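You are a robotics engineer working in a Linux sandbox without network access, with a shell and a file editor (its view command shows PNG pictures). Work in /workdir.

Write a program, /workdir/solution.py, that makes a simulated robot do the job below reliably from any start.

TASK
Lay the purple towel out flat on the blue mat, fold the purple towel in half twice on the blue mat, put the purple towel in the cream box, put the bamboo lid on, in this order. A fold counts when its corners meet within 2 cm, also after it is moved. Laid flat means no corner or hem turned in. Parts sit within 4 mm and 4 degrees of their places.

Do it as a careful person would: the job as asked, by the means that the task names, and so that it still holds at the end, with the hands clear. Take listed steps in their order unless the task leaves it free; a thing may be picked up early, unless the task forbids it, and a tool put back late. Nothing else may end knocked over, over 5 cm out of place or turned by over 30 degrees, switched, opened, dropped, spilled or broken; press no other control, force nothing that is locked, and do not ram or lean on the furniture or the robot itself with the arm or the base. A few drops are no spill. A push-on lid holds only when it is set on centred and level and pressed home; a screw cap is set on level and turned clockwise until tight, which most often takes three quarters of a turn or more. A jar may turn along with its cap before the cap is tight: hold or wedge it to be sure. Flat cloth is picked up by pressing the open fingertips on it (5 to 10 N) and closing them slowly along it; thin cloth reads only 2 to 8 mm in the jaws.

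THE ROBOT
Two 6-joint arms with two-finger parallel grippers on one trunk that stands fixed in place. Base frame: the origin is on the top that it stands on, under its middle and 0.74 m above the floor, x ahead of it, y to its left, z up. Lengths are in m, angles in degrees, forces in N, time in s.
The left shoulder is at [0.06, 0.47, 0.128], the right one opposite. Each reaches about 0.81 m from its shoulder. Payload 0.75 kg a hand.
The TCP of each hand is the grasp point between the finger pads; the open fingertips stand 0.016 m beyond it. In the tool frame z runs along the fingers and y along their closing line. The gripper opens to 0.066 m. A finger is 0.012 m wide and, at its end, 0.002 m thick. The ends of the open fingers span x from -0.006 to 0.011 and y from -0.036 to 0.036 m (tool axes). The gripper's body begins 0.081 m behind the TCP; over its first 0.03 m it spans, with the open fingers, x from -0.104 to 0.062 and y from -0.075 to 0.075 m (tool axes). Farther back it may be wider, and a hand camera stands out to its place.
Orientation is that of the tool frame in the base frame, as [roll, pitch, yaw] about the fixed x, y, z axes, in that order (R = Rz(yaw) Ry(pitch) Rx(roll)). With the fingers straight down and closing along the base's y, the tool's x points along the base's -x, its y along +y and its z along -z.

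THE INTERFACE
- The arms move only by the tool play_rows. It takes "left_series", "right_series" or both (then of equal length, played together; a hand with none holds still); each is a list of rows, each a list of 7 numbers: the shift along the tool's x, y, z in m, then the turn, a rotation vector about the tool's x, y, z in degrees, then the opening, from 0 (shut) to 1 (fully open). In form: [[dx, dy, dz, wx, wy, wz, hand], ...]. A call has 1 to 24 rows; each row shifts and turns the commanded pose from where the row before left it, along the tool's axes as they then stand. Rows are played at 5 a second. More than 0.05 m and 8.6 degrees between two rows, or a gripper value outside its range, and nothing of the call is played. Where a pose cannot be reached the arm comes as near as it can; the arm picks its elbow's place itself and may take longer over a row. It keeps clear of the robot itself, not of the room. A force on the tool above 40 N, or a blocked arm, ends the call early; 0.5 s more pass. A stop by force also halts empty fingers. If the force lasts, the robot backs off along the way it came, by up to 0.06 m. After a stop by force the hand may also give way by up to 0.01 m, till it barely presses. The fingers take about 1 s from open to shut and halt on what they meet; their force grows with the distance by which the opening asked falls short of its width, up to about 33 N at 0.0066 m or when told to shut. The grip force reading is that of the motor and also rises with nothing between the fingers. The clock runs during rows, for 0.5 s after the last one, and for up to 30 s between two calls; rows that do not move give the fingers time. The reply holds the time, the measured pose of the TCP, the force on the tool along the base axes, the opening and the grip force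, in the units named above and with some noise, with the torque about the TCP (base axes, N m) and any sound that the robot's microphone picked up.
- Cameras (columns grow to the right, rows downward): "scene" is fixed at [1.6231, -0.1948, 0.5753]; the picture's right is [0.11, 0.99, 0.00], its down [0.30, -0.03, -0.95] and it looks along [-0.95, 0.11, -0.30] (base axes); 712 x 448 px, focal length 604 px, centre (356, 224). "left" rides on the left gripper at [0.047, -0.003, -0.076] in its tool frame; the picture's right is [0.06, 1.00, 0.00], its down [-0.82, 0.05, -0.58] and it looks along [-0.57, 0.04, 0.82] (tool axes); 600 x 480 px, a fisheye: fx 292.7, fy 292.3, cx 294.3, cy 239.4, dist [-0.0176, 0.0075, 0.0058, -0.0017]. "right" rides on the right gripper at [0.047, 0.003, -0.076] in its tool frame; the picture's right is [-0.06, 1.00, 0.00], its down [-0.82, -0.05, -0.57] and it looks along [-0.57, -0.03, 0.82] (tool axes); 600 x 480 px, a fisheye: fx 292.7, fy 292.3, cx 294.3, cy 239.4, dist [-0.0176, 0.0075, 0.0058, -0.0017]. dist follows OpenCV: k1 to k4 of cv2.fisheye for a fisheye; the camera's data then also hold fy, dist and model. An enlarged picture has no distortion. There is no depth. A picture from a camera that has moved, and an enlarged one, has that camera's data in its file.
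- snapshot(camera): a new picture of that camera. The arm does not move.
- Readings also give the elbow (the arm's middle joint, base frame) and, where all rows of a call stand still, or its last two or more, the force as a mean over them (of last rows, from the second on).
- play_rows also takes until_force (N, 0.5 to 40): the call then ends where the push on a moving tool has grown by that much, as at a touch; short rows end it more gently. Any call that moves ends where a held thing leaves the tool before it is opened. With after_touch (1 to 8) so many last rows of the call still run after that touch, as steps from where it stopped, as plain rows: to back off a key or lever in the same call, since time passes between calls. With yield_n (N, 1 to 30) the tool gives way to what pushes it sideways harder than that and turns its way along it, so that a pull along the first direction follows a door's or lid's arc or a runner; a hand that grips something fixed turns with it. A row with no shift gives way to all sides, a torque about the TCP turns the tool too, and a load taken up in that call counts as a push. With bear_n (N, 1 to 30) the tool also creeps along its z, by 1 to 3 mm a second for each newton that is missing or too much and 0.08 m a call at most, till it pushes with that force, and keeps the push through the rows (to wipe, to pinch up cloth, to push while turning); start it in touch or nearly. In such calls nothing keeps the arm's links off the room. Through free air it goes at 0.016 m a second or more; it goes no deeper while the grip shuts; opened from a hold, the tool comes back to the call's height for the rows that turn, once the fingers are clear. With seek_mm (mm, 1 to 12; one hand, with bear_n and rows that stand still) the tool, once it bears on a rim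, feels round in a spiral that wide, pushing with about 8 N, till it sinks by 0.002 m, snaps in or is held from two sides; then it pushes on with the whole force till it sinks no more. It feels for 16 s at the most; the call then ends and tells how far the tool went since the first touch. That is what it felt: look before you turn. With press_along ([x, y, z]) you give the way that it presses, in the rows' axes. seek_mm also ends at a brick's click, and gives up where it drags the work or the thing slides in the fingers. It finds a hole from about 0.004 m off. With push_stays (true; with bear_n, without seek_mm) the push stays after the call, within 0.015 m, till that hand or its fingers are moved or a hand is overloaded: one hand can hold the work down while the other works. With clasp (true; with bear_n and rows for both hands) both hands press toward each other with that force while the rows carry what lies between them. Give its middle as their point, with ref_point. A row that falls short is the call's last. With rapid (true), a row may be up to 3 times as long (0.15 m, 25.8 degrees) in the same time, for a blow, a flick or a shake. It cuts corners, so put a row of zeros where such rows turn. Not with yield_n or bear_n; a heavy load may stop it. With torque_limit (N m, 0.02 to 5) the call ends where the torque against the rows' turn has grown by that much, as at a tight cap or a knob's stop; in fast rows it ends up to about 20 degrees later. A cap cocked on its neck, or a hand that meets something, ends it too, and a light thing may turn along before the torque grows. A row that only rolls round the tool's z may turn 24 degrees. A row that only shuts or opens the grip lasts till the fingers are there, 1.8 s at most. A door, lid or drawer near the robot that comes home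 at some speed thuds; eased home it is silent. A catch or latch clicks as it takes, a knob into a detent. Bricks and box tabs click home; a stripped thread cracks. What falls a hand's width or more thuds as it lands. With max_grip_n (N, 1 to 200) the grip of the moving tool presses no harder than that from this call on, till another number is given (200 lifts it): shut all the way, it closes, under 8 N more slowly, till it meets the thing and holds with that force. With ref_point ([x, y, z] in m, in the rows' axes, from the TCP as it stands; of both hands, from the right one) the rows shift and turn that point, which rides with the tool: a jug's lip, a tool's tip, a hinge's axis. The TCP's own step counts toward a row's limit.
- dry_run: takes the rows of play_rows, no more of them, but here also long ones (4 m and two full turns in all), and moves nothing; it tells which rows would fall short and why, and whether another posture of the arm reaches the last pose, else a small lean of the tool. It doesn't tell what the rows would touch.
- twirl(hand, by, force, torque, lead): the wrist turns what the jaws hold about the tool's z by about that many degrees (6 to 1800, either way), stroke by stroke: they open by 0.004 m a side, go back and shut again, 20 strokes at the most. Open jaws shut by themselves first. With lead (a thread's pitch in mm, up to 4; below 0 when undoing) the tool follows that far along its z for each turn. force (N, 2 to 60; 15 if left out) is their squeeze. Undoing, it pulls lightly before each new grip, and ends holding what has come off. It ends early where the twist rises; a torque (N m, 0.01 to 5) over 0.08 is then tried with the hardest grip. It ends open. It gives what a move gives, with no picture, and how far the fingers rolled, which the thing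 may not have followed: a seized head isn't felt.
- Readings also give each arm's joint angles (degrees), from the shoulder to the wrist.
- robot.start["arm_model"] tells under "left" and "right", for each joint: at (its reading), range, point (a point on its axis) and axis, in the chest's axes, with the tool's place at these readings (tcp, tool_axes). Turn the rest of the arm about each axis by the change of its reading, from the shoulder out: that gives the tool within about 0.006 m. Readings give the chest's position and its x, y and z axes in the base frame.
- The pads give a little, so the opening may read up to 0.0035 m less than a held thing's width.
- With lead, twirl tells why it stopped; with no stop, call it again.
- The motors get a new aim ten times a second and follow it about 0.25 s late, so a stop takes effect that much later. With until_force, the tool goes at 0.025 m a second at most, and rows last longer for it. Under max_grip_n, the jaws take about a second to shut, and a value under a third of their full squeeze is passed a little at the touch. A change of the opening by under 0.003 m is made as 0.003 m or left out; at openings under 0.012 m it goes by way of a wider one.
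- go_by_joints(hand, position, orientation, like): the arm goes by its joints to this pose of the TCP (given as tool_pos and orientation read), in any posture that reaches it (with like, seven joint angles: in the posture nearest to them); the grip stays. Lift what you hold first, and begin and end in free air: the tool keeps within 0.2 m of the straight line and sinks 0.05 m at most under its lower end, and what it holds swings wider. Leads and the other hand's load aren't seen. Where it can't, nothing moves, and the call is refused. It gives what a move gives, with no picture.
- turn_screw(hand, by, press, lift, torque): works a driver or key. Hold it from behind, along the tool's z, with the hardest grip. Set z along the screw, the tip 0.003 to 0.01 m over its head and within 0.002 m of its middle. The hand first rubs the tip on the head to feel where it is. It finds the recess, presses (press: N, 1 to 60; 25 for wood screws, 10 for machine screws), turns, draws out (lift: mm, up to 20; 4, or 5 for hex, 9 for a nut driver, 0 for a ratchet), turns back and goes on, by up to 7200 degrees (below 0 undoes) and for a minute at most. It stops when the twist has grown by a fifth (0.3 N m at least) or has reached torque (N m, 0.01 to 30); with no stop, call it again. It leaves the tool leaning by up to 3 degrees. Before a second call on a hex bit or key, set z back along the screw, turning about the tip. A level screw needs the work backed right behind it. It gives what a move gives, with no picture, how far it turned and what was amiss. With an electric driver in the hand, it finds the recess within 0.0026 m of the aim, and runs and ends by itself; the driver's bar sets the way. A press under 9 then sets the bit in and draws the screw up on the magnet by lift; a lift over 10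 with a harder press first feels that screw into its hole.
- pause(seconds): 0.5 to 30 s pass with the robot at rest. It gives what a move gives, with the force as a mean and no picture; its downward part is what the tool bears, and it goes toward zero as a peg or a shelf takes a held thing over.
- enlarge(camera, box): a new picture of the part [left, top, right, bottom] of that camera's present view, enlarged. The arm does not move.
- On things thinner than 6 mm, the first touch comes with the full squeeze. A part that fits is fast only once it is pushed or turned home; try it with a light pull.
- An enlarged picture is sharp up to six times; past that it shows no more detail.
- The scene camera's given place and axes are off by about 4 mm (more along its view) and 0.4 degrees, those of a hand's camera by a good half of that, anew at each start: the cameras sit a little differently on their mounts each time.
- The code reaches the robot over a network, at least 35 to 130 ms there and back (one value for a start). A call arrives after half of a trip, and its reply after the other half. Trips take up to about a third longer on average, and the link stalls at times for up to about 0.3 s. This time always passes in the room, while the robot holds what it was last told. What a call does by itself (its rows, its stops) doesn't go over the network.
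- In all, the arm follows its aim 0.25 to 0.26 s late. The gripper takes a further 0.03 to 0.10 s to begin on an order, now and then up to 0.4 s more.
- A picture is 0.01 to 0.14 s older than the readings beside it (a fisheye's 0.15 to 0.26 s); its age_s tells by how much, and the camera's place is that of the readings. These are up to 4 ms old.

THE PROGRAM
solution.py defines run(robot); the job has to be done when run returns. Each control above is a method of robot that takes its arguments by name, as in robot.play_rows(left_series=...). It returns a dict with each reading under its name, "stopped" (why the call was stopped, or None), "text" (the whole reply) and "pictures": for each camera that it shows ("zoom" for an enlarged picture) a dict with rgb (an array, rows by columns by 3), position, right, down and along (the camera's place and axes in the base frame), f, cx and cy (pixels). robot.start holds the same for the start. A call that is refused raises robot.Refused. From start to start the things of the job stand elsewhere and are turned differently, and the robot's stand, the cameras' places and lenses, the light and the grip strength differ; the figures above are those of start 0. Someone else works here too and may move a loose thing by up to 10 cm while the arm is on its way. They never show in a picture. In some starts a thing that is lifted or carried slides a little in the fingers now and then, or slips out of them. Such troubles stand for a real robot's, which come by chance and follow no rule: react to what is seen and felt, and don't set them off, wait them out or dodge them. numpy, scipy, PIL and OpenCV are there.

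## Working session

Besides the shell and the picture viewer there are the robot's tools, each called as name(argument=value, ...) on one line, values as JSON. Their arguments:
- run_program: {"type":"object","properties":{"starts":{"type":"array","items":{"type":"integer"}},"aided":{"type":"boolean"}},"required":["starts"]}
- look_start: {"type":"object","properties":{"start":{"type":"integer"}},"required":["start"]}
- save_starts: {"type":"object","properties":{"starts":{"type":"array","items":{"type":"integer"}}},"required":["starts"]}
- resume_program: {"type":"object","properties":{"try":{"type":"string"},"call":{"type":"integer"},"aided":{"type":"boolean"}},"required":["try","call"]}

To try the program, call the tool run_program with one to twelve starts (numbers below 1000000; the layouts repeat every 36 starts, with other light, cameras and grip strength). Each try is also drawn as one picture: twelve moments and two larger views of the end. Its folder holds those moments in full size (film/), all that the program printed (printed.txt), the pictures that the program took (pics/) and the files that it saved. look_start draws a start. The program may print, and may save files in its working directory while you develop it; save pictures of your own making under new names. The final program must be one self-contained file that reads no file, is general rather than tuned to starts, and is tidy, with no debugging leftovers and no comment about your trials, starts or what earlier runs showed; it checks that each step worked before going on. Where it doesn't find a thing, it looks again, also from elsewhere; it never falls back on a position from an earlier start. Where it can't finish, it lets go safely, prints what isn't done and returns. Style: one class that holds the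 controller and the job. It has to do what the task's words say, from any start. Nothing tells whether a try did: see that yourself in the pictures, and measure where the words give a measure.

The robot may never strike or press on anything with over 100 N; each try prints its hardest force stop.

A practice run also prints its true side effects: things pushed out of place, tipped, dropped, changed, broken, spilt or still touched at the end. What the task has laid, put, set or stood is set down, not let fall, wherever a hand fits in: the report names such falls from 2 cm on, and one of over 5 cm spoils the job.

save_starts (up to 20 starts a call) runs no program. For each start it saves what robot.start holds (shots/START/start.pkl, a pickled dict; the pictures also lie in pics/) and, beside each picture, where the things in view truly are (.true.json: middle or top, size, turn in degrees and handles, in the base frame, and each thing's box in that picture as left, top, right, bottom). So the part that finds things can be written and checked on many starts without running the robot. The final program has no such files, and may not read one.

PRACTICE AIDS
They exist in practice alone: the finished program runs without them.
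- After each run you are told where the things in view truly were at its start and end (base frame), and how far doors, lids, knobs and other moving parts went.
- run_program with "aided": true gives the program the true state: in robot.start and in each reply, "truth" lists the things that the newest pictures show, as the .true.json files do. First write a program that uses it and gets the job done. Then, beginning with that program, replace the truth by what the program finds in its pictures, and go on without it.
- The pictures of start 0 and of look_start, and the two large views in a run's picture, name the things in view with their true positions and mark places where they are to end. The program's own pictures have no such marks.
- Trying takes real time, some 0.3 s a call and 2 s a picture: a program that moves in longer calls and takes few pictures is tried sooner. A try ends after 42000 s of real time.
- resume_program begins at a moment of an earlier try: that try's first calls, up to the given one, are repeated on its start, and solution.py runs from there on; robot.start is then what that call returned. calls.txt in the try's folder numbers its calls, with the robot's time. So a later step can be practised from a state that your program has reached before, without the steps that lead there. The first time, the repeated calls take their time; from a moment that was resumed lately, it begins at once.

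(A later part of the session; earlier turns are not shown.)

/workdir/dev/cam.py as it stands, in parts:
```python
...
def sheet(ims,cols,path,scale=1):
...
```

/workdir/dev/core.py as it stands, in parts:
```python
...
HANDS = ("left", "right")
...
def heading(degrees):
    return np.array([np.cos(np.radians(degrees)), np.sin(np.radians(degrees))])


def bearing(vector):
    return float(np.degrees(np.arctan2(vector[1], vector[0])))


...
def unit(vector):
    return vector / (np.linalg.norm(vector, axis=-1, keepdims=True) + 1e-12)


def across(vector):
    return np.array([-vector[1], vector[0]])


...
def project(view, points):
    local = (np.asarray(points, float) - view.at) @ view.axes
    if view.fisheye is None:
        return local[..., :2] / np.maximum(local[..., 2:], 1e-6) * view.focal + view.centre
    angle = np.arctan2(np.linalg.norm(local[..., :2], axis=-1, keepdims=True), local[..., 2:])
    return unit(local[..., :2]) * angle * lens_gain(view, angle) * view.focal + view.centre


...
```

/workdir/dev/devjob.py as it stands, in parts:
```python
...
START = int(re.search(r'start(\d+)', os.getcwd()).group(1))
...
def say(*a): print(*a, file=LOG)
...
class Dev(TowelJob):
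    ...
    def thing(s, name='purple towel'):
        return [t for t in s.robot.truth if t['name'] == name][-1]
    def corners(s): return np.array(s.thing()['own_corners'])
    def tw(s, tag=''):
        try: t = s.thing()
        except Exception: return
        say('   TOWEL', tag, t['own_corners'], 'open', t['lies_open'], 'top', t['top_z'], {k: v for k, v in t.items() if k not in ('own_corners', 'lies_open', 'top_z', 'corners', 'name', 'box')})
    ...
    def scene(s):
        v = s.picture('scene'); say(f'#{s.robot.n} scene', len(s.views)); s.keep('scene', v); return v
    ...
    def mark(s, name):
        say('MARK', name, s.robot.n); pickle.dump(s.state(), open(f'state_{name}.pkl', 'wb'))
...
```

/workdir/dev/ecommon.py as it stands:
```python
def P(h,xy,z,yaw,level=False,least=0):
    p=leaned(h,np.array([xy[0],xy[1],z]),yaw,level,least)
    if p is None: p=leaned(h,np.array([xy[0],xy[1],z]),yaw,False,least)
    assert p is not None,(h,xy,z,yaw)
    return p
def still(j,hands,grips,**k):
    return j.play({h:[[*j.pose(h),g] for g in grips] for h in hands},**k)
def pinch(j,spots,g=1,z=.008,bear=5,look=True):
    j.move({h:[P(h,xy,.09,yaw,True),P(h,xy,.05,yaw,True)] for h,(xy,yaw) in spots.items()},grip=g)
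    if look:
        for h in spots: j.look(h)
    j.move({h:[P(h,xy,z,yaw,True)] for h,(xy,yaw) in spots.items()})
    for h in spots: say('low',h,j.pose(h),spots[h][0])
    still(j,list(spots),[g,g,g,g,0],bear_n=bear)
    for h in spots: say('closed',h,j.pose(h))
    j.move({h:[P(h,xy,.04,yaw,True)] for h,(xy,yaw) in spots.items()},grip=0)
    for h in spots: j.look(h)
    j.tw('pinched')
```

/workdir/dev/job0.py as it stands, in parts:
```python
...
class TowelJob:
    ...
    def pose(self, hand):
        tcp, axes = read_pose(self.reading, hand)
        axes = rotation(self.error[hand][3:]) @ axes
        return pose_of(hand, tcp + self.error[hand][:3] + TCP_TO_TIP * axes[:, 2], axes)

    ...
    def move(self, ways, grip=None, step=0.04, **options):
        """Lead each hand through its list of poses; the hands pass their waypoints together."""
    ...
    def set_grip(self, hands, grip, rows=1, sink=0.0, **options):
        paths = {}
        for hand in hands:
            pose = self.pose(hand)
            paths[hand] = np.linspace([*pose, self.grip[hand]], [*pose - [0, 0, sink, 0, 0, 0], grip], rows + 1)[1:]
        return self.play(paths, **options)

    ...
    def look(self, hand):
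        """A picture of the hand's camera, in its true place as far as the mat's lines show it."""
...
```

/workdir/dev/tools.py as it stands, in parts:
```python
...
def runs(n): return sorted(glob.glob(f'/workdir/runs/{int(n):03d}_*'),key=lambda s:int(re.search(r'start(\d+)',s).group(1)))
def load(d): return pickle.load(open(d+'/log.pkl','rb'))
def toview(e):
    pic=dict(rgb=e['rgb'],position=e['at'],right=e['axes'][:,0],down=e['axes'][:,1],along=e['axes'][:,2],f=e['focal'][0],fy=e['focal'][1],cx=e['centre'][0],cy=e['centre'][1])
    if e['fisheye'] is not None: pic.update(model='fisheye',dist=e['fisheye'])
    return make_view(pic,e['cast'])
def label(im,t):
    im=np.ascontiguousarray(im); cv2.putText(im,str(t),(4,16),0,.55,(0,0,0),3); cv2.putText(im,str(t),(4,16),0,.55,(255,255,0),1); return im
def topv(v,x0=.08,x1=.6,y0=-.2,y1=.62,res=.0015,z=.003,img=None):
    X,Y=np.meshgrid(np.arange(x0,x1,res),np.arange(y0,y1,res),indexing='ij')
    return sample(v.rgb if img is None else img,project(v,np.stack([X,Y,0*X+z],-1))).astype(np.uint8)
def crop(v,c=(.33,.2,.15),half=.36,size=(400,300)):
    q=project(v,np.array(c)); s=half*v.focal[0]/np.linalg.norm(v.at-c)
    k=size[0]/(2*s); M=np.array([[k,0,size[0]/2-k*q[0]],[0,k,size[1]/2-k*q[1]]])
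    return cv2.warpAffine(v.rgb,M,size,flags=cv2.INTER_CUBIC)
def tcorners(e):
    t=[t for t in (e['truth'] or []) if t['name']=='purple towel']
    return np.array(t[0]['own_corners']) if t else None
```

```bash
cd /workdir; grep -h -E "VARIANT|TOWEL (laid|mid)" runs/007_start[01]/log.txt | cut -c1-150; cat > /tmp/v.py <<'E'
exec(open('/workdir/dev/tools.py').read())
ims=[]
for d in runs(7):
    V,C=load(d)
    var=re.findall(r'VARIANT (\S+) (\S+)',open(d+'/log.txt').read())
    R=[e for e in V if e['name']=='right'][1:]
    for e,v in zip(R,var):
        w=toview(e); im=e['rgb'].copy()
        for i,c in enumerate(tcorners(e)):
            q=project(w,c).astype(int); cv2.circle(im,tuple(map(int,q)),4,(255,255,0),1); cv2.putText(im,str(i),tuple(map(int,q+5)),0,.5,(255,255,0),1)
        ims.append(label(im[60:360,130:470],d[-7:]+' '+' '.join(v)))
sheet(ims,4,'/workdir/view/a.png')
E
python3 /tmp/v.py
```

```text
VARIANT 75 0 0.4380460407792613
   TOWEL mid [[0.31, 0.231, 0.077], [0.335, 0.2, 0.403], [0.316, 0.143, 0.177], [0.245, 0.069, 0.009]] open 0.17 top 0.423 {'centre': [0.31, 0.156, 0.
   TOWEL laid [[0.335, 0.305, 0.005], [0.336, 0.41, 0.278], [0.354, 0.344, 0.05], [0.248, 0.105, 0.014]] open 0.3 top 0.294 {'centre': [0.322, 0.286, 
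VARIANT -90 0 0.4726676119789197
   TOWEL mid [[0.337, 0.242, 0.08], [0.329, 0.159, 0.443], [0.325, 0.246, 0.198], [0.272, 0.225, 0.004]] open 0.13 top 0.45 {'centre': [0.324, 0.216, 
   TOWEL laid [[0.327, 0.333, 0.031], [0.334, 0.362, 0.316], [0.339, 0.386, 0.079], [0.278, 0.263, 0.003]] open 0.19 top 0.332 {'centre': [0.331, 0.36
VARIANT -90 1 0.4721624700224394
   TOWEL laid [[0.336, 0.328, 0.024], [0.333, 0.357, 0.308], [0.337, 0.383, 0.07], [0.276, 0.247, 0.003]] open 0.21 top 0.323 {'centre': [0.329, 0.361
VARIANT 0 1 0.46556407900649194
   TOWEL laid [[0.306, 0.33, 0.008], [0.353, 0.378, 0.307], [0.35, 0.385, 0.066], [0.228, 0.163, 0.013]] open 0.26 top 0.315 {'centre': [0.308, 0.322,
VARIANT -90 0 0.47685660622632364
   TOWEL mid [[0.4, 0.24, 0.086], [0.324, 0.174, 0.453], [0.287, 0.239, 0.197], [0.31, 0.228, 0.003]] open 0.13 top 0.459 {'centre': [0.321, 0.226, 0.
   TOWEL laid [[0.379, 0.358, 0.003], [0.328, 0.371, 0.328], [0.323, 0.404, 0.076], [0.309, 0.243, 0.007]] open 0.23 top 0.337 {'centre': [0.313, 0.37
VARIANT 75 0 0.45270716238262937
   TOWEL mid [[0.289, 0.233, 0.068], [0.331, 0.199, 0.431], [0.302, 0.193, 0.177], [0.337, 0.08, 0.004]] open 0.13 top 0.44 {'centre': [0.313, 0.164, 
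   TOWEL laid [[0.297, 0.335, 0.007], [0.331, 0.396, 0.311], [0.36, 0.357, 0.059], [0.322, 0.126, 0.003]] open 0.28 top 0.316 {'centre': [0.314, 0.31,
VARIANT 0 0 0.47666295480170673
   TOWEL mid [[0.288, 0.245, 0.089], [0.334, 0.192, 0.464], [0.289, 0.214, 0.194], [0.305, 0.129, 0.003]] open 0.14 top 0.464 {'centre': [0.306, 0.201
   TOWEL laid [[0.319, 0.394, 0.003], [0.331, 0.389, 0.338], [0.348, 0.366, 0.08], [0.297, 0.174, 0.003]] open 0.26 top 0.341 {'centre': [0.309, 0.35,
VARIANT -90 1 0.4866174779204988
   TOWEL laid [[0.323, 0.369, 0.003], [0.332, 0.376, 0.344], [0.346, 0.354, 0.078], [0.312, 0.21, 0.003]] open 0.23 top 0.346 {'centre': [0.318, 0.355
```

View /workdir/view/a.png

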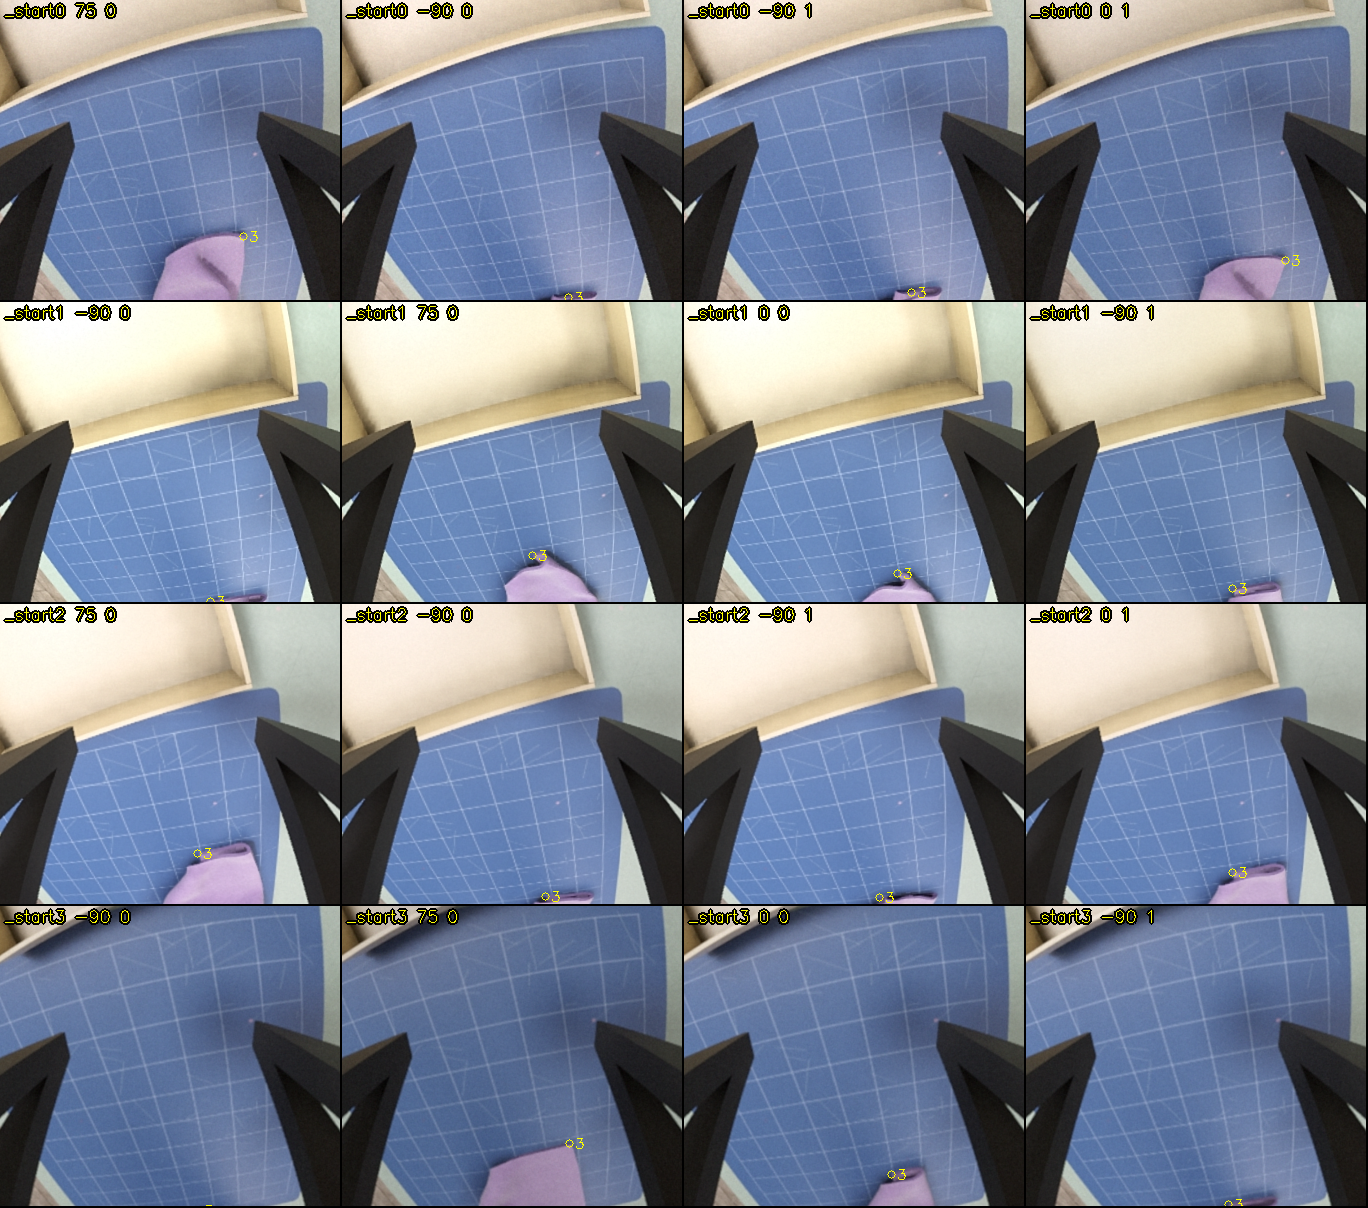

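```bash
cd /workdir; cat > /tmp/v.py <<'E'
exec(open('/workdir/dev/tools.py').read())
ims=[]
for d in runs(7):
    V,C=load(d)
    S=[e for e in V if e['name']=='scene']
    for e in S[:6]:
        ims.append(label(crop(toview(e),c=(.3,.19,.2),half=.24,size=(260,280)),d[-7:]+' #'+str(e['call'])))
sheet(ims,6,'/workdir/view/a.png')
E
python3 /tmp/v.py
```

```text
(no output)
```

View /workdir/view/a.png

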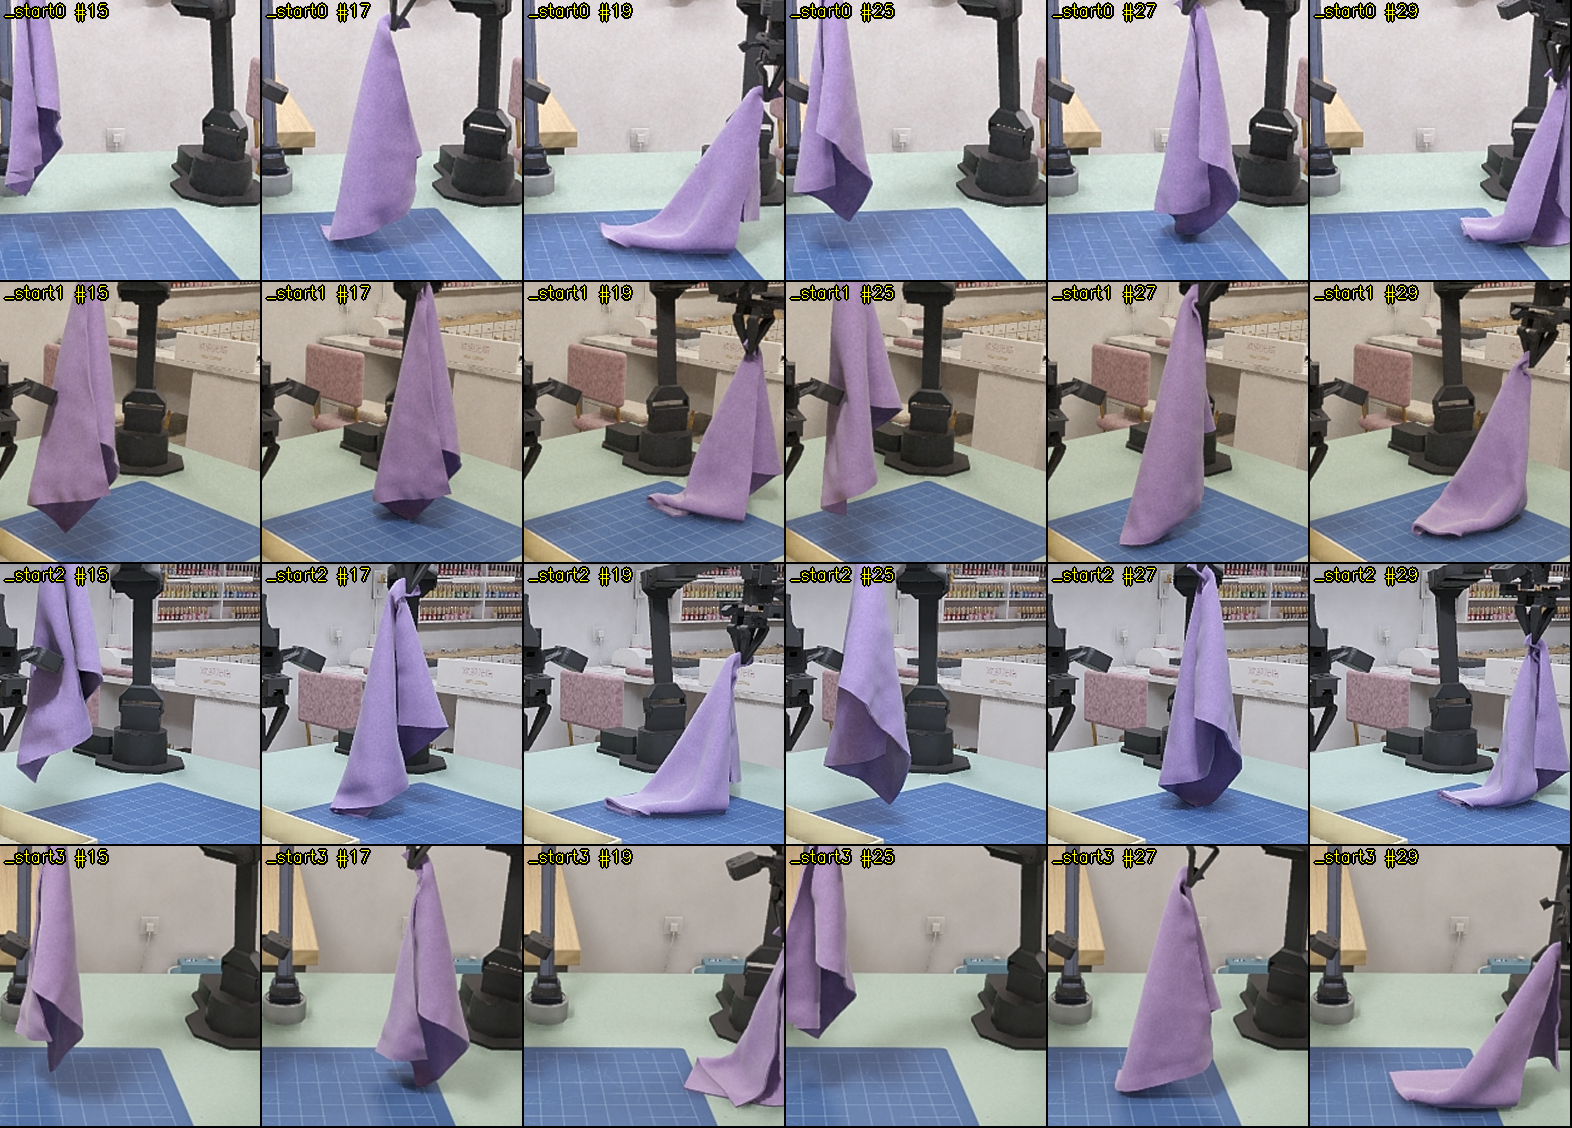

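```bash
cd /workdir; cat >> dev/ecommon.py <<'E'
def survey(j,tag):
    mx,my=j.mat[:2]
    j.move({'left':[j.pose('left')+[0,0,.06,0,0,0],P('left',[mx-.07,my+.04],.31,0)],'right':[j.pose('right')+[0,0,.08,0,0,0],P('right',[.24,-.22],.22,70)]},grip=1)
    j.look('left'); j.scene(); j.tw(tag); j.mark(tag)
def pair(x,y0,gap,z,yaws=(-90,90),lean=0):
    out={}
    for h,s,yaw in zip(HANDS,(1,-1),yaws):
        p=P(h,[x,y0+s*gap/2],z,yaw,z<.03 and not lean)
        if lean: p[4]=lean
        out[h]=p
    return out
def ways(L): return {h:[p[h] for p in L] for h in HANDS}
def edge_pair(j,side):
    c=j.corners()[:,:2]
    edges=[(0,1),(2,3)]; a,b=max(edges,key=lambda e:side*c[list(e),0].mean())
    if c[a,1]<c[b,1]: a,b=b,a
    o=[i for i in range(4) if i not in (a,b)]; o.sort(key=lambda i:-c[i,1])
    return c[a],c[b],c[o[0]],c[o[1]]
def pinch_edge(j,side,g,c,inset=.018):
    a,b,_,_=edge_pair(j,side); e=unit(b-a); n=across(e); n=n*-side*np.sign(n[0])
    spots={'left':(a+inset*e+c*n,bearing(e)),'right':(b-inset*e+c*n,bearing(-e))}
    pinch(j,spots,g)
    return np.linalg.norm(spots['left'][0]-spots['right'][0])
E
cat > dev/e4.py <<'E'
def experiment(j):
    j.mat=np.array([*j.thing('blue mat')['top'][:2],0]); mx,my=j.mat[:2]
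    g,c=[(1,.037),(.6,.025),(.7,.012),(1,.02),(.6,.025),(.7,.012)][START%6]
    j.look('left')
    j.move({'left':[P('left',[mx,my+.22],.27,0)],'right':[P('right',[.24,-.22],.22,70)]}); j.look('left'); j.look('right')
    a=j.corners()[1]; d=unit(a[:2]-j.thing()['centre'][:2])
    pinch(j,{'left':(a[:2]-.022*d,bearing(d))})
    L=lambda y,z,yaw=85,x=.3:P('left',[x,y],z,yaw)
    j.move({'left':[L(.36,.3,30,.33),L(.22,.49),L(.05,.49)]}); j.scene(); j.tw('hang')
    hang=j.pose('left')[2]-j.corners()[:,2].min()
    j.move({'left':[L(.07,hang),L(.19,hang-.03),L(.29,hang-.09),L(.35,hang-.16)]})
    j.move({'right':[P('right',[.26,-.02],.17,80)]}); j.look('right'); j.scene(); j.tw('tail'); j.mark('tail')
    t=j.corners()[3]; d=unit(t[:2]-j.pose('left')[:2])
    pinch(j,{'right':(t[:2]-.025*d,bearing(-d))})
    y0=my+.06
    j.move(ways([pair(.28,y0,.36,.24,(90,90)),pair(.16,y0,.40,.25,(90,90))])); j.scene(); j.tw('diag')
    j.move(ways([pair(x,y0,.40,z,(90,90)) for x,z in ((.17,.21),(.28,.16),(.36,.09),(.41,.02))]))
    j.set_grip(['left'],.6)
    j.move({'left':[j.pose('left')+[0,.02,.07,0,0,0],P('left',[.22,my+.16],.26,0)]},grip=1); j.look('left'); j.tw('triangle'); j.mark('triangle')
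    b=j.corners()[2,:2]; e=unit(j.pose('right')[:2]-b); n=across(e)
    spot=b+.018*e+c*n; gap=np.linalg.norm(spot-j.pose('right')[:2])-.005; say('gap',gap)
    pinch(j,{'left':(spot,bearing(e))},g)
    y0=my+.025; Y=(-90,60)
    j.move(ways([pair(.36,y0,gap-.02,.2,Y),pair(.5,y0,gap,.28,Y)])); j.scene(); j.tw('sheet')
    j.move(ways([pair(x,y0,gap,z,Y) for x,z in ((.5,.25),(.39,.2),(.29,.12),(.22,.04),(.2,.012))]))
    j.set_grip(HANDS,.5); survey(j,'lay1')
    gap=pinch_edge(j,1,g,c); say('gap',gap)
    j.move(ways([pair(.36,y0,gap,.16),pair(.25,y0,gap,.29),pair(mx-.22,y0,gap,.28)])); j.scene(); j.tw('sheet2')
    j.move(ways([pair(mx+x,y0,gap,z) for x,z in ((-.21,.235),(-.11,.19),(-.02,.11),(.045,.04),(.065,.012))]))
    j.set_grip(HANDS,.5); survey(j,'flat')
    if j.thing()['lies_open']<.85: return
    gap=pinch_edge(j,1,g,c); j.mark('held1')
    _,_,p,q=edge_pair(j,1); end=(p+q)/2; x0=(j.pose('left')[0]+j.pose('right')[0])/2; x1=end[0]+c+.033*g*.8; y0=end[1]; lean=30*(START%2)
    j.move(ways([pair(x0+(x1-x0)*u,y0,gap,z,lean=lean*min(1,u*1.3)) for u,z in ((.2,.06),(.5,.07),(.8,.05),(1,.018))])); j.scene(); j.look('left'); j.tw('over')
    j.set_grip(HANDS,.4); j.scene(); j.tw('released')
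    j.move({h:[j.pose(h)+[-.02,0,.04,0,0,0]] for h in HANDS}); survey(j,'fold1')
E
cat dev/core.py dev/job0.py dev/devjob.py dev/ecommon.py dev/e4.py > solution.py
```

```text
(no output)
```

run_program(starts=[0,1,2,3,4,5], aided=true)

```text
start 0: the program ran to its end; ended at 107 s after 74 calls; force stops 0; side effects: none; picture: runs/008_start0/film.png
truly, at the start (base frame, m): purple towel middle [0.295, 0.421, 0.021], its own corners [[0.276, 0.344, 0.003], [0.411, 0.413, 0.01], [0.218, 0.506, 0.003], [0.295, 0.324, 0.047]], 31% lying open; blue mat top [0.335, 0.105, 0.0], turned 90.0 degrees; cream box top [0.322, -0.229, 0.005], turned 95.0 degrees; cream box middle [0.322, -0.229, 0.028], turned 95.0 degrees; bamboo lid middle [0.288, -0.491, 0.017], turned 91.0 degrees; mirror pan middle [0.269, 0.3, -0.172], turned 90.0 degrees
truly, at the end (base frame, m): purple towel middle [0.247, 0.133, 0.008], its own corners [[0.305, -0.052, 0.01], [0.238, 0.334, 0.019], [0.178, 0.331, 0.003], [0.168, -0.066, 0.004]], 48% lying open; blue mat top [0.335, 0.105, 0.0], turned 90.0 degrees; cream box top [0.322, -0.229, 0.005], turned 95.0 degrees; cream box middle [0.322, -0.229, 0.028], turned 95.0 degrees; bamboo lid middle [0.288, -0.491, 0.017], turned 91.0 degrees; plug-in lamp tube middle [0.242, -0.25, -0.177], turned 90.0 degrees; plug-in lamp tube middle [0.242, -0.305, -0.177], turned 90.0 degrees; plug-in lamp tube middle [0.242, -0.36, -0.177], turned 90.0 degrees; lamp tube board middle [0.195, -0.31, -0.183], turned 90.0 degrees

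start 1: the program ran to its end; ended at 88 s after 57 calls; force stops 0; side effects: none; picture: runs/008_start1/film.png
truly, at the start (base frame, m): purple towel middle [0.345, 0.524, 0.027], its own corners [[0.34, 0.441, 0.003], [0.449, 0.548, 0.009], [0.229, 0.587, 0.003], [0.374, 0.431, 0.04]], 23% lying open; blue mat top [0.335, 0.155, 0.0], turned 90.0 degrees; cream box top [0.334, -0.176, 0.005], turned 92.0 degrees; cream box middle [0.334, -0.176, 0.028], turned 92.0 degrees; bamboo lid middle [0.326, -0.416, 0.017], turned 94.0 degrees
truly, at the end (base frame, m): purple towel middle [0.316, 0.12, 0.007], its own corners [[0.344, -0.041, 0.005], [0.404, 0.337, 0.003], [0.151, 0.28, 0.007], [0.25, -0.059, 0.003]], 71% lying open; blue mat top [0.335, 0.155, 0.0], turned 90.0 degrees; cream box top [0.334, -0.176, 0.005], turned 92.0 degrees; cream box middle [0.334, -0.176, 0.028], turned 92.0 degrees; bamboo lid middle [0.326, -0.416, 0.017], turned 94.0 degrees

start 2: the program ran to its end; ended at 112 s after 74 calls; force stops 0; side effects: none; picture: runs/008_start2/film.png
truly, at the start (base frame, m): purple towel middle [0.395, 0.521, 0.026], its own corners [[0.398, 0.44, 0.003], [0.497, 0.55, 0.01], [0.282, 0.564, 0.003], [0.427, 0.432, 0.045]], 23% lying open; blue mat top [0.385, 0.155, 0.0], turned 90.0 degrees; cream box top [0.372, -0.181, 0.005], turned 96.0 degrees; cream box middle [0.372, -0.181, 0.028], turned 96.0 degrees; bamboo lid middle [0.326, -0.444, 0.017], turned 93.0 degrees
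truly, at the end (base frame, m): purple towel middle [0.275, 0.186, 0.006], its own corners [[0.199, 0.001, 0.019], [0.207, 0.38, 0.016], [0.205, 0.386, 0.004], [0.196, -0.013, 0.003]], 51% lying open; blue mat top [0.385, 0.155, 0.0], turned 90.0 degrees; cream box top [0.372, -0.181, 0.005], turned 96.0 degrees; cream box middle [0.372, -0.181, 0.028], turned 96.0 degrees; bamboo lid middle [0.326, -0.444, 0.017], turned 93.0 degrees; lamp tube board middle [0.245, -0.26, -0.183], turned 90.0 degrees

start 3: the program ran to its end; ended at 109 s after 74 calls; force stops 0; side effects: none; picture: runs/008_start3/film.png
truly, at the start (base frame, m): purple towel middle [0.368, 0.422, 0.026], its own corners [[0.36, 0.341, 0.003], [0.477, 0.429, 0.01], [0.269, 0.491, 0.003], [0.375, 0.32, 0.039]], 24% lying open; blue mat top [0.335, 0.055, 0.0], turned 90.0 degrees; cream box top [0.308, -0.28, 0.005], turned 98.0 degrees; cream box middle [0.308, -0.28, 0.028], turned 98.0 degrees; bamboo lid middle [0.312, -0.527, 0.017], turned 97.0 degrees; lamp cover board middle [0.195, 0.25, -0.187], turned 90.0 degrees
truly, at the end (base frame, m): purple towel middle [0.239, 0.081, 0.006], its own corners [[0.172, -0.108, 0.02], [0.181, 0.278, 0.017], [0.16, 0.278, 0.004], [0.162, -0.121, 0.003]], 54% lying open; blue mat top [0.335, 0.055, 0.0], turned 90.0 degrees; cream box top [0.308, -0.28, 0.005], turned 98.0 degrees; cream box middle [0.308, -0.28, 0.028], turned 98.0 degrees; bamboo lid middle [0.312, -0.527, 0.017], turned 97.0 degrees

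start 4: the program ran to its end; ended at 103 s after 74 calls; force stops 0; side effects: none; picture: runs/008_start4/film.png
truly, at the start (base frame, m): purple towel middle [0.405, 0.376, 0.025], its own corners [[0.391, 0.301, 0.003], [0.506, 0.389, 0.012], [0.3, 0.451, 0.003], [0.422, 0.284, 0.046]], 21% lying open; blue mat top [0.385, 0.055, 0.0], turned 90.0 degrees; cream box top [0.357, -0.284, 0.005], turned 78.0 degrees; cream box middle [0.357, -0.284, 0.028], turned 78.0 degrees; bamboo lid middle [0.386, -0.536, 0.017], turned 90.0 degrees; tube lamp body middle [0.245, -0.055, -0.144], turned 90.0 degrees; plug-in lamp tube middle [0.293, -0.3, -0.177], turned 90.0 degrees
truly, at the end (base frame, m): purple towel middle [0.271, 0.081, 0.007], its own corners [[0.26, -0.11, 0.018], [0.261, 0.269, 0.02], [0.195, 0.275, 0.003], [0.2, -0.122, 0.004]], 51% lying open; blue mat top [0.385, 0.055, 0.0], turned 90.0 degrees; cream box top [0.357, -0.284, 0.005], turned 78.0 degrees; cream box middle [0.357, -0.284, 0.028], turned 78.0 degrees; bamboo lid middle [0.386, -0.536, 0.017], turned 90.0 degrees; tube lamp body middle [0.245, -0.055, -0.144], turned 90.0 degrees; plug-in lamp tube middle [0.293, -0.3, -0.177], turned 90.0 degrees; plug-in lamp tube middle [0.293, -0.355, -0.177], turned 90.0 degrees

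start 5: the program ran to its end; ended at 99 s after 74 calls; force stops 0; side effects: none; picture: runs/008_start5/film.png
truly, at the start (base frame, m): purple towel middle [0.365, 0.474, 0.026], its own corners [[0.365, 0.393, 0.003], [0.466, 0.501, 0.009], [0.253, 0.519, 0.003], [0.394, 0.383, 0.04]], 23% lying open; blue mat top [0.335, 0.105, 0.0], turned 90.0 degrees; cream box top [0.285, -0.24, 0.005], turned 84.0 degrees; cream box middle [0.285, -0.24, 0.028], turned 84.0 degrees; bamboo lid middle [0.327, -0.482, 0.017], turned 97.0 degrees
truly, at the end (base frame, m): purple towel middle [0.221, 0.128, 0.006], its own corners [[0.153, -0.07, 0.017], [0.149, 0.326, 0.019], [0.156, 0.329, 0.006], [0.15, -0.07, 0.003]], 51% lying open; blue mat top [0.335, 0.105, 0.0], turned 90.0 degrees; cream box top [0.285, -0.24, 0.005], turned 84.0 degrees; cream box middle [0.285, -0.24, 0.028], turned 84.0 degrees; bamboo lid middle [0.327, -0.482, 0.017], turned 97.0 degrees
```

```bash
cd /workdir; for s in 0 2 5; do grep -h -E "TOWEL (lay1|flat|over|released|fold1)|gap" runs/008_start$s/log.txt | cut -c1-140; echo; done; cat > /tmp/v.py <<'E'
exec(open('/workdir/dev/tools.py').read())
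ims=[]
for d in runs(8):
    V,C=load(d); T=open(d+'/log.txt').read()
    marks=dict((a,int(b)) for a,b in re.findall(r'MARK (\S+) (\d+)',T))
    for m,cam in (('tail','right'),('triangle','left'),('lay1','left'),('flat','left'),('fold1','left')):
        if m not in marks: ims.append(np.zeros((10,10,3),np.uint8)); continue
        e=[e for e in V if e['name']==cam and e['call']<=marks[m]][-1]
        ims.append(label(topv(toview(e),x0=.06,x1=.52,y0=-.17,y1=.43,res=.002),d[-7:]+' '+m))
sheet(ims,5,'/workdir/view/a.png')
E
python3 /tmp/v.py
```

```text
gap 0.3243591331907725
   TOWEL lay1 [[0.4, -0.095, 0.003], [0.445, 0.3, 0.003], [0.2, 0.315, 0.004], [0.217, -0.07, 0.009]] open 0.8 top 0.034 {'centre': [0.298, 
gap 0.3615550276377749
   TOWEL flat [[0.4, -0.066, 0.003], [0.408, 0.328, 0.003], [0.148, 0.328, 0.003], [0.153, -0.07, 0.004]] open 0.89 top 0.03 {'centre': [0.2
   TOWEL over [[0.301, -0.054, 0.018], [0.257, 0.325, 0.014], [0.178, 0.331, 0.003], [0.168, -0.066, 0.004]] open 0.47 top 0.049 {'centre': 
   TOWEL released [[0.305, -0.052, 0.01], [0.259, 0.326, 0.016], [0.178, 0.331, 0.003], [0.168, -0.066, 0.004]] open 0.48 top 0.043 {'centre
   TOWEL fold1 [[0.305, -0.052, 0.01], [0.238, 0.334, 0.019], [0.178, 0.331, 0.003], [0.168, -0.066, 0.004]] open 0.48 top 0.025 {'centre': 

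gap 0.3121242505442406
   TOWEL lay1 [[0.412, -0.048, 0.003], [0.473, 0.344, 0.003], [0.178, 0.36, 0.003], [0.172, 0.005, 0.003]] open 0.86 top 0.037 {'centre': [0
gap 0.3607177838212852
   TOWEL flat [[0.479, -0.015, 0.003], [0.486, 0.378, 0.003], [0.188, 0.378, 0.003], [0.187, -0.009, 0.003]] open 0.99 top 0.018 {'centre': 
   TOWEL over [[0.239, -0.003, 0.023], [0.24, 0.38, 0.026], [0.205, 0.386, 0.004], [0.195, -0.013, 0.003]] open 0.51 top 0.039 {'centre': [0
   TOWEL released [[0.237, 0.014, 0.048], [0.234, 0.372, 0.043], [0.205, 0.386, 0.004], [0.196, -0.013, 0.003]] open 0.51 top 0.048 {'centre
   TOWEL fold1 [[0.199, 0.001, 0.019], [0.207, 0.38, 0.016], [0.205, 0.386, 0.004], [0.196, -0.013, 0.003]] open 0.51 top 0.021 {'centre': [

gap 0.34443701173812125
   TOWEL lay1 [[0.464, -0.063, 0.003], [0.449, 0.336, 0.003], [0.175, 0.321, 0.012], [0.17, -0.064, 0.003]] open 0.96 top 0.017 {'centre': [
gap 0.36328185533539087
   TOWEL flat [[0.428, -0.073, 0.003], [0.432, 0.322, 0.004], [0.138, 0.327, 0.013], [0.132, -0.067, 0.003]] open 1.0 top 0.013 {'centre': [
   TOWEL over [[0.186, -0.07, 0.023], [0.178, 0.326, 0.03], [0.158, 0.328, 0.013], [0.15, -0.07, 0.003]] open 0.51 top 0.042 {'centre': [0.2
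   TOWEL released [[0.171, -0.061, 0.043], [0.164, 0.318, 0.042], [0.158, 0.328, 0.013], [0.15, -0.07, 0.003]] open 0.51 top 0.043 {'centre'
   TOWEL fold1 [[0.153, -0.07, 0.017], [0.149, 0.326, 0.019], [0.156, 0.329, 0.006], [0.15, -0.07, 0.003]] open 0.51 top 0.019 {'centre': [0
```

View /workdir/view/a.png

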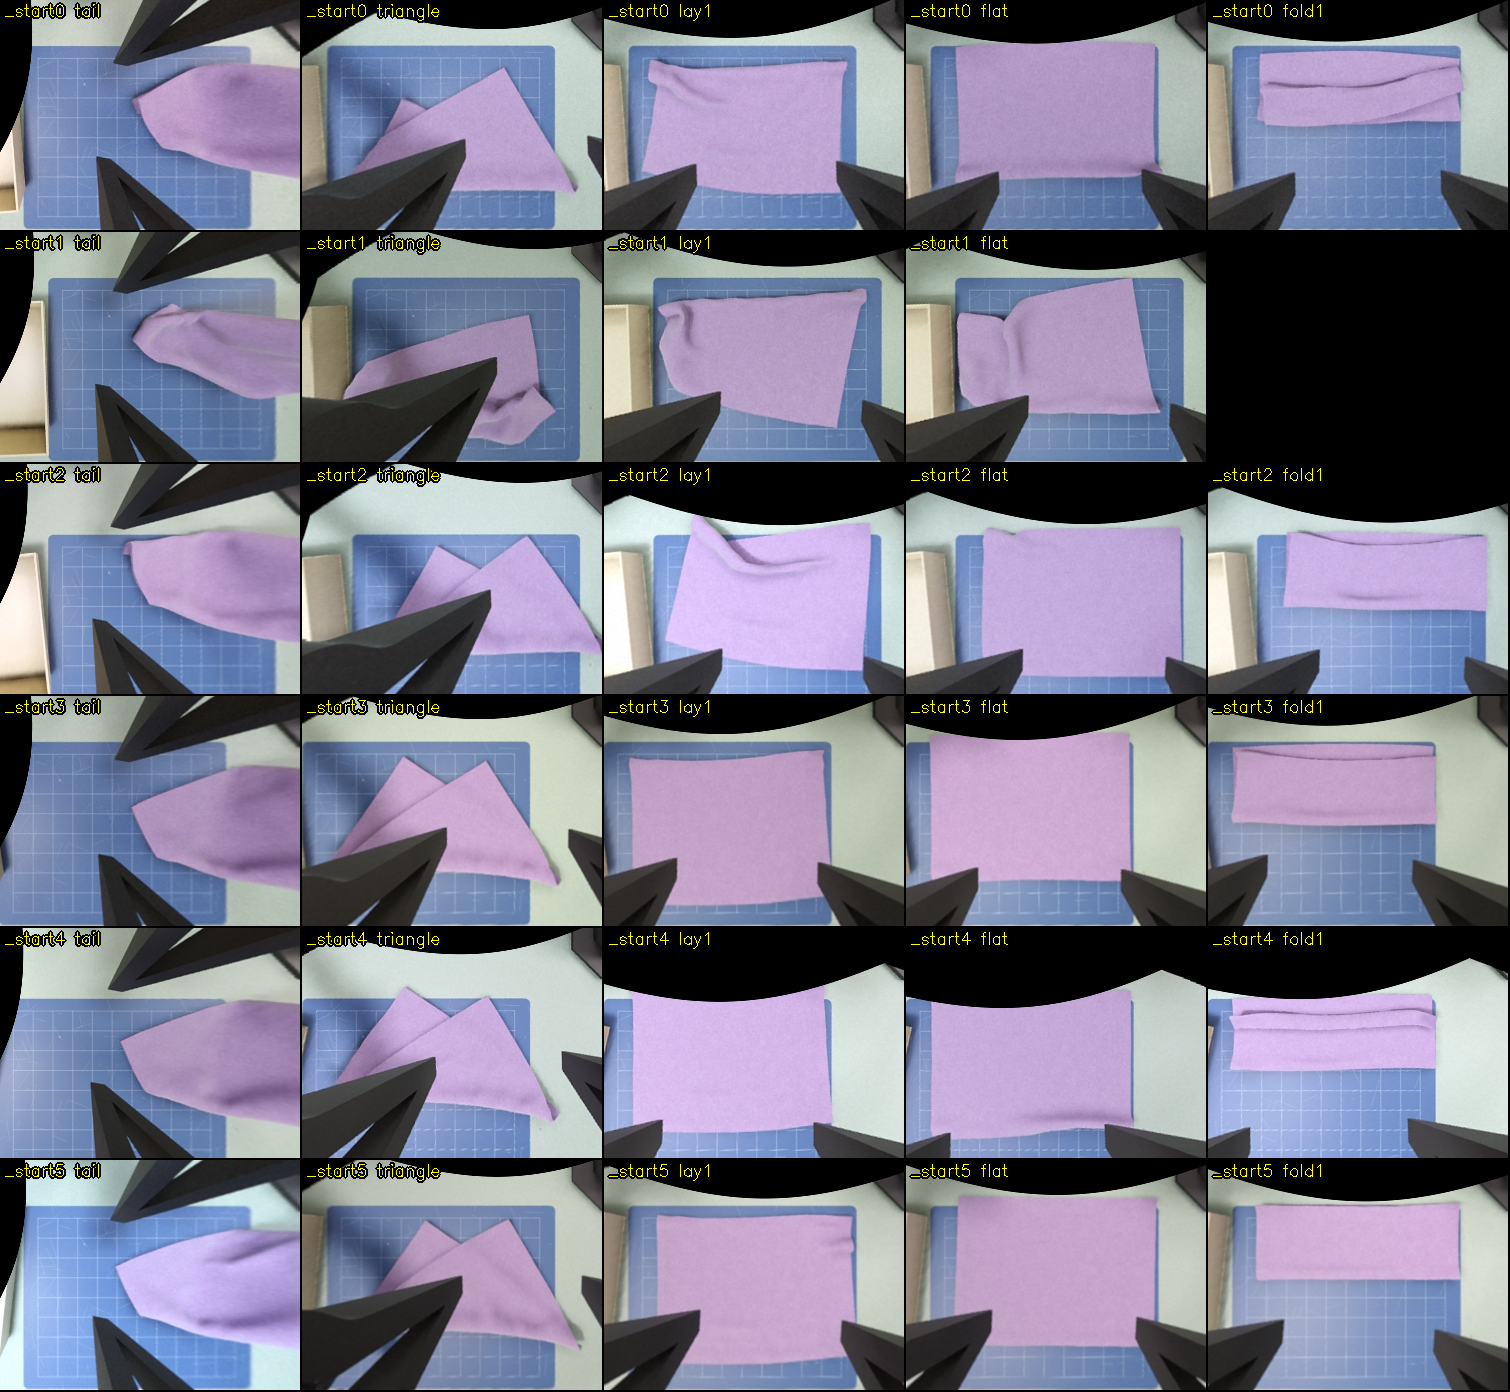

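```bash
cd /workdir; grep -h -A3 -E "^low" runs/008_start[25]/log.txt | grep -E "^#" | cut -c1-250 | sed -E 's/\[[^]]*\] \[[^]]*\] F/F/g'; grep MARK runs/008_start[235]/log.txt | grep fold1; python3 - <<'E'
import pickle
V,C=pickle.load(open('/workdir/runs/008_start5/log.pkl','rb'))
for t in V[-1]['truth']: print(t)
E
cat >> dev/ecommon.py <<'E'
def resume(j,run,name):
    vars(j).update(pickle.load(open(f'/workdir/runs/{run}/state_{name}.pkl','rb')))
    j.reading=j.robot.pause(seconds=.5); j.scene()
def things(j,name): return [t for t in j.robot.truth if t['name']==name]
def tilt(p,way,deg):
    p=p.copy(); p[4:6]+=np.array(way)*deg; return p
def pinch_stack(j,h,xy,yaw,n,g,deg,z,bear=6):
    Q=lambda z:tilt(P(h,xy,z,yaw,True),n,deg)
    j.move({h:[Q(.1),Q(.06)]},grip=g); j.look(h)
    j.move({h:[Q(z)]}); say('low',j.pose(h),xy)
    still(j,[h],[g,g,g,g,g,g,0],bear_n=bear); say('closed',j.pose(h)); j.scene()
    j.move({h:[Q(.05)]},grip=0); j.look(h); j.scene(); j.tw('pinched')
E
cat > dev/e5.py <<'E'
def experiment(j):
    resume(j,f'008_start{START}','fold1'); mx,my=j.mat[:2]
    c=j.corners()[:,:2]; left=c[c[:,1]>my].mean(0); right=c[c[:,1]<my].mean(0)
    e=unit(right-left); far=across(e); off=.06
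    spot=left+off*far+.012*e; goal=right+off*far-.018*e
    pinch_stack(j,'left',spot,bearing(far),e,.7,6,.012)
    j.move({'left':[P('left',spot+(goal-spot)*u,z,bearing(far)) for u,z in ((.15,.09),(.5,.12),(.8,.08),(.93,.05))]}); j.look('left'); j.scene(); j.tw('over')
    j.move({'left':[P('left',goal,.028,bearing(far))]}); j.scene(); j.tw('down')
    j.set_grip(['left'],.4); j.scene(); j.tw('released')
    j.move({'left':[P('left',goal+.025*e,.065,bearing(far))]}); survey(j,'fold2')
    box=things(j,'cream box')[0]; lid=things(j,'bamboo lid')[0]; say(box,lid)
    c=j.corners()[:,:2].mean(0); spot=c+off*far-.012*e
    pinch_stack(j,'right',spot,bearing(far),-e,.8,12,.018)
    bc=np.array(box['top'][:2]); yaw=box['yaw']-90 if 'yaw' in box else [v for k,v in box.items() if 'turn' in k][0]-90; u=heading(yaw)
    B=lambda a,z:P('right',bc+a*u+across(u)*(off-.075),z,yaw-90)
    j.move({'right':[P('right',spot+[0,.04],.14,0),P('right',spot+[0,.02],.26,-20)]}); j.scene(); j.look('right'); j.tw('lifted')
    j.move({'right':[B(.09,.26),B(.09,.19)]}); j.scene(); j.tw('above')
    j.move({'right':[B(.02,.15),B(-.05,.09),B(-.08,.035)]}); j.scene(); j.tw('in')
    j.set_grip(['right'],.4); j.move({'right':[B(-.085,.09)]}); j.move({'right':[P('right',bc+[-.02,-.03],.26,60)]},grip=1); j.look('right'); j.scene(); j.tw('boxed'); j.mark('boxed')
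    j.move({'right':[P('right',bc+[-.03,0],.24,0)]}); j.look('right')
    lc=np.array(lid['centre'][:2])
    j.move({'right':[P('right',lc+[-.03,0],.22,0)]}); j.look('right')
    j.move({'right':[P('right',lc+[0,0],.07,0)]}); j.look('right'); j.mark('overlid')
E
cat dev/core.py dev/job0.py dev/devjob.py dev/ecommon.py dev/e5.py > solution.py
```

```text
#8 t13.6 w76 n5 |l F[-1.5, -1.5, 7.0] o0.007 g6.7 
#9 t15.0 w16 n1 |l F[-0.7, -0.8, -3.9] o0.0039 g33.4 
#21 t36.4 w72 n5 |r F[5.4, 10.1, 9.0] o0.007 g11.6 
#22 t37.2 w9 n1 |r F[6.9, 19.1, -1.6] o0.0068 g12.0 
#33 t54.2 w21 n5 |l F[-2.4, 3.0, 10.4] o0.0039 g33.4 
#34 t55.1 w10 n1 |l F[-0.2, -0.3, -4.5] o0.0036 g32.8 
#47 t76.1 w31 n5 |l F[-0.1, -0.9, 8.0] o0.0039 g33.0 |r F[-6.3, -5.9, 6.2] o0.0039 g33.3 
#62 t100.5 w43 n5 |l F[-4.9, -0.5, 7.2] o0.0073 g5.7 |r F[-10.1, -10.3, 6.8] o0.0039 g32.9 
#8 t9.9 w38 n5 |l F[3.8, -1.7, 9.1] o0.0036 g33.5 
#9 t10.7 w8 n1 |l F[0.5, -0.8, -4.0] o0.0032 g32.6 
#21 t31.7 w55 n5 |r F[3.6, 1.8, 7.1] o0.0066 g8.1 
#22 t32.6 w10 n1 |r F[1.0, 0.6, -3.6] o0.0054 g4.5 
#33 t49.2 w22 n5 |l F[1.8, 0.8, 7.1] o0.0048 g20.1 
#34 t50.4 w14 n1 |l F[1.3, 0.3, -4.8] o0.0038 g33.4 
#47 t69.7 w31 n5 |l F[-1.8, 0.1, 8.6] o0.004 g32.5 |r F[-3.6, -3.9, 8.2] o0.004 g32.8 
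#62 t89.0 w15 n5 |l F[-1.1, 0.0, 5.8] o0.0044 g32.6 |r F[2.0, 4.6, 8.0] o0.004 g33.0 
runs/008_start2/log.txt:MARK fold1 74
runs/008_start3/log.txt:MARK fold1 74
runs/008_start5/log.txt:MARK fold1 74
{'name': 'purple towel', 'centre': [0.221, 0.128, 0.006], 'corners': [[0.15, -0.07, 0.003], [0.298, -0.07, 0.003], [0.295, 0.326, 0.016], [0.149, 0.326, 0.019]], 'top_z': 0.019, 'own_corners': [[0.153, -0.07, 0.017], [0.149, 0.326, 0.019], [0.156, 0.329, 0.006], [0.15, -0.07, 0.003]], 'lies_open': 0.51}
{'name': 'blue mat', 'top': [0.335, 0.105, 0.0], 'size': [0.46, 0.37], 'yaw': 90.0}
{'name': 'cream box', 'top': [0.285, -0.24, 0.005], 'size': [0.184, 0.234], 'yaw': 84.0}
{'name': 'cream box', 'centre': [0.285, -0.24, 0.028], 'size': [0.198, 0.248, 0.055], 'yaw': 84.0, 'tilt': 0, 'foot_top_z': [0.0, 0.055]}
{'name': 'bamboo lid', 'centre': [0.327, -0.482, 0.017], 'size': [0.198, 0.248, 0.034], 'yaw': 97.0, 'tilt': 0, 'foot_top_z': [0.0, 0.034]}
```

resume_program(try="008_start5", call=74, aided=true)

```text
start 5: the program ran to its end; ended at 132 s after 47 calls; force stops 0; side effects: none; picture: runs/009_start5/film.png
truly, at the start (base frame, m): purple towel middle [0.365, 0.474, 0.026], its own corners [[0.365, 0.393, 0.003], [0.466, 0.501, 0.009], [0.253, 0.519, 0.003], [0.394, 0.383, 0.04]], 23% lying open; blue mat top [0.335, 0.105, 0.0], turned 90.0 degrees; cream box top [0.285, -0.24, 0.005], turned 84.0 degrees; cream box middle [0.285, -0.24, 0.028], turned 84.0 degrees; bamboo lid middle [0.327, -0.482, 0.017], turned 97.0 degrees
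truly, at the end (base frame, m): purple towel middle [0.217, 0.028, 0.011], its own corners [[0.147, -0.04, 0.008], [0.147, -0.096, 0.003], [0.154, -0.084, 0.009], [0.145, -0.04, 0.003]], 29% lying open; blue mat top [0.335, 0.105, 0.0], turned 90.0 degrees; cream box top [0.285, -0.24, 0.005], turned 84.0 degrees; cream box middle [0.285, -0.24, 0.028], turned 84.0 degrees; bamboo lid middle [0.327, -0.482, 0.017], turned 97.0 degrees
```

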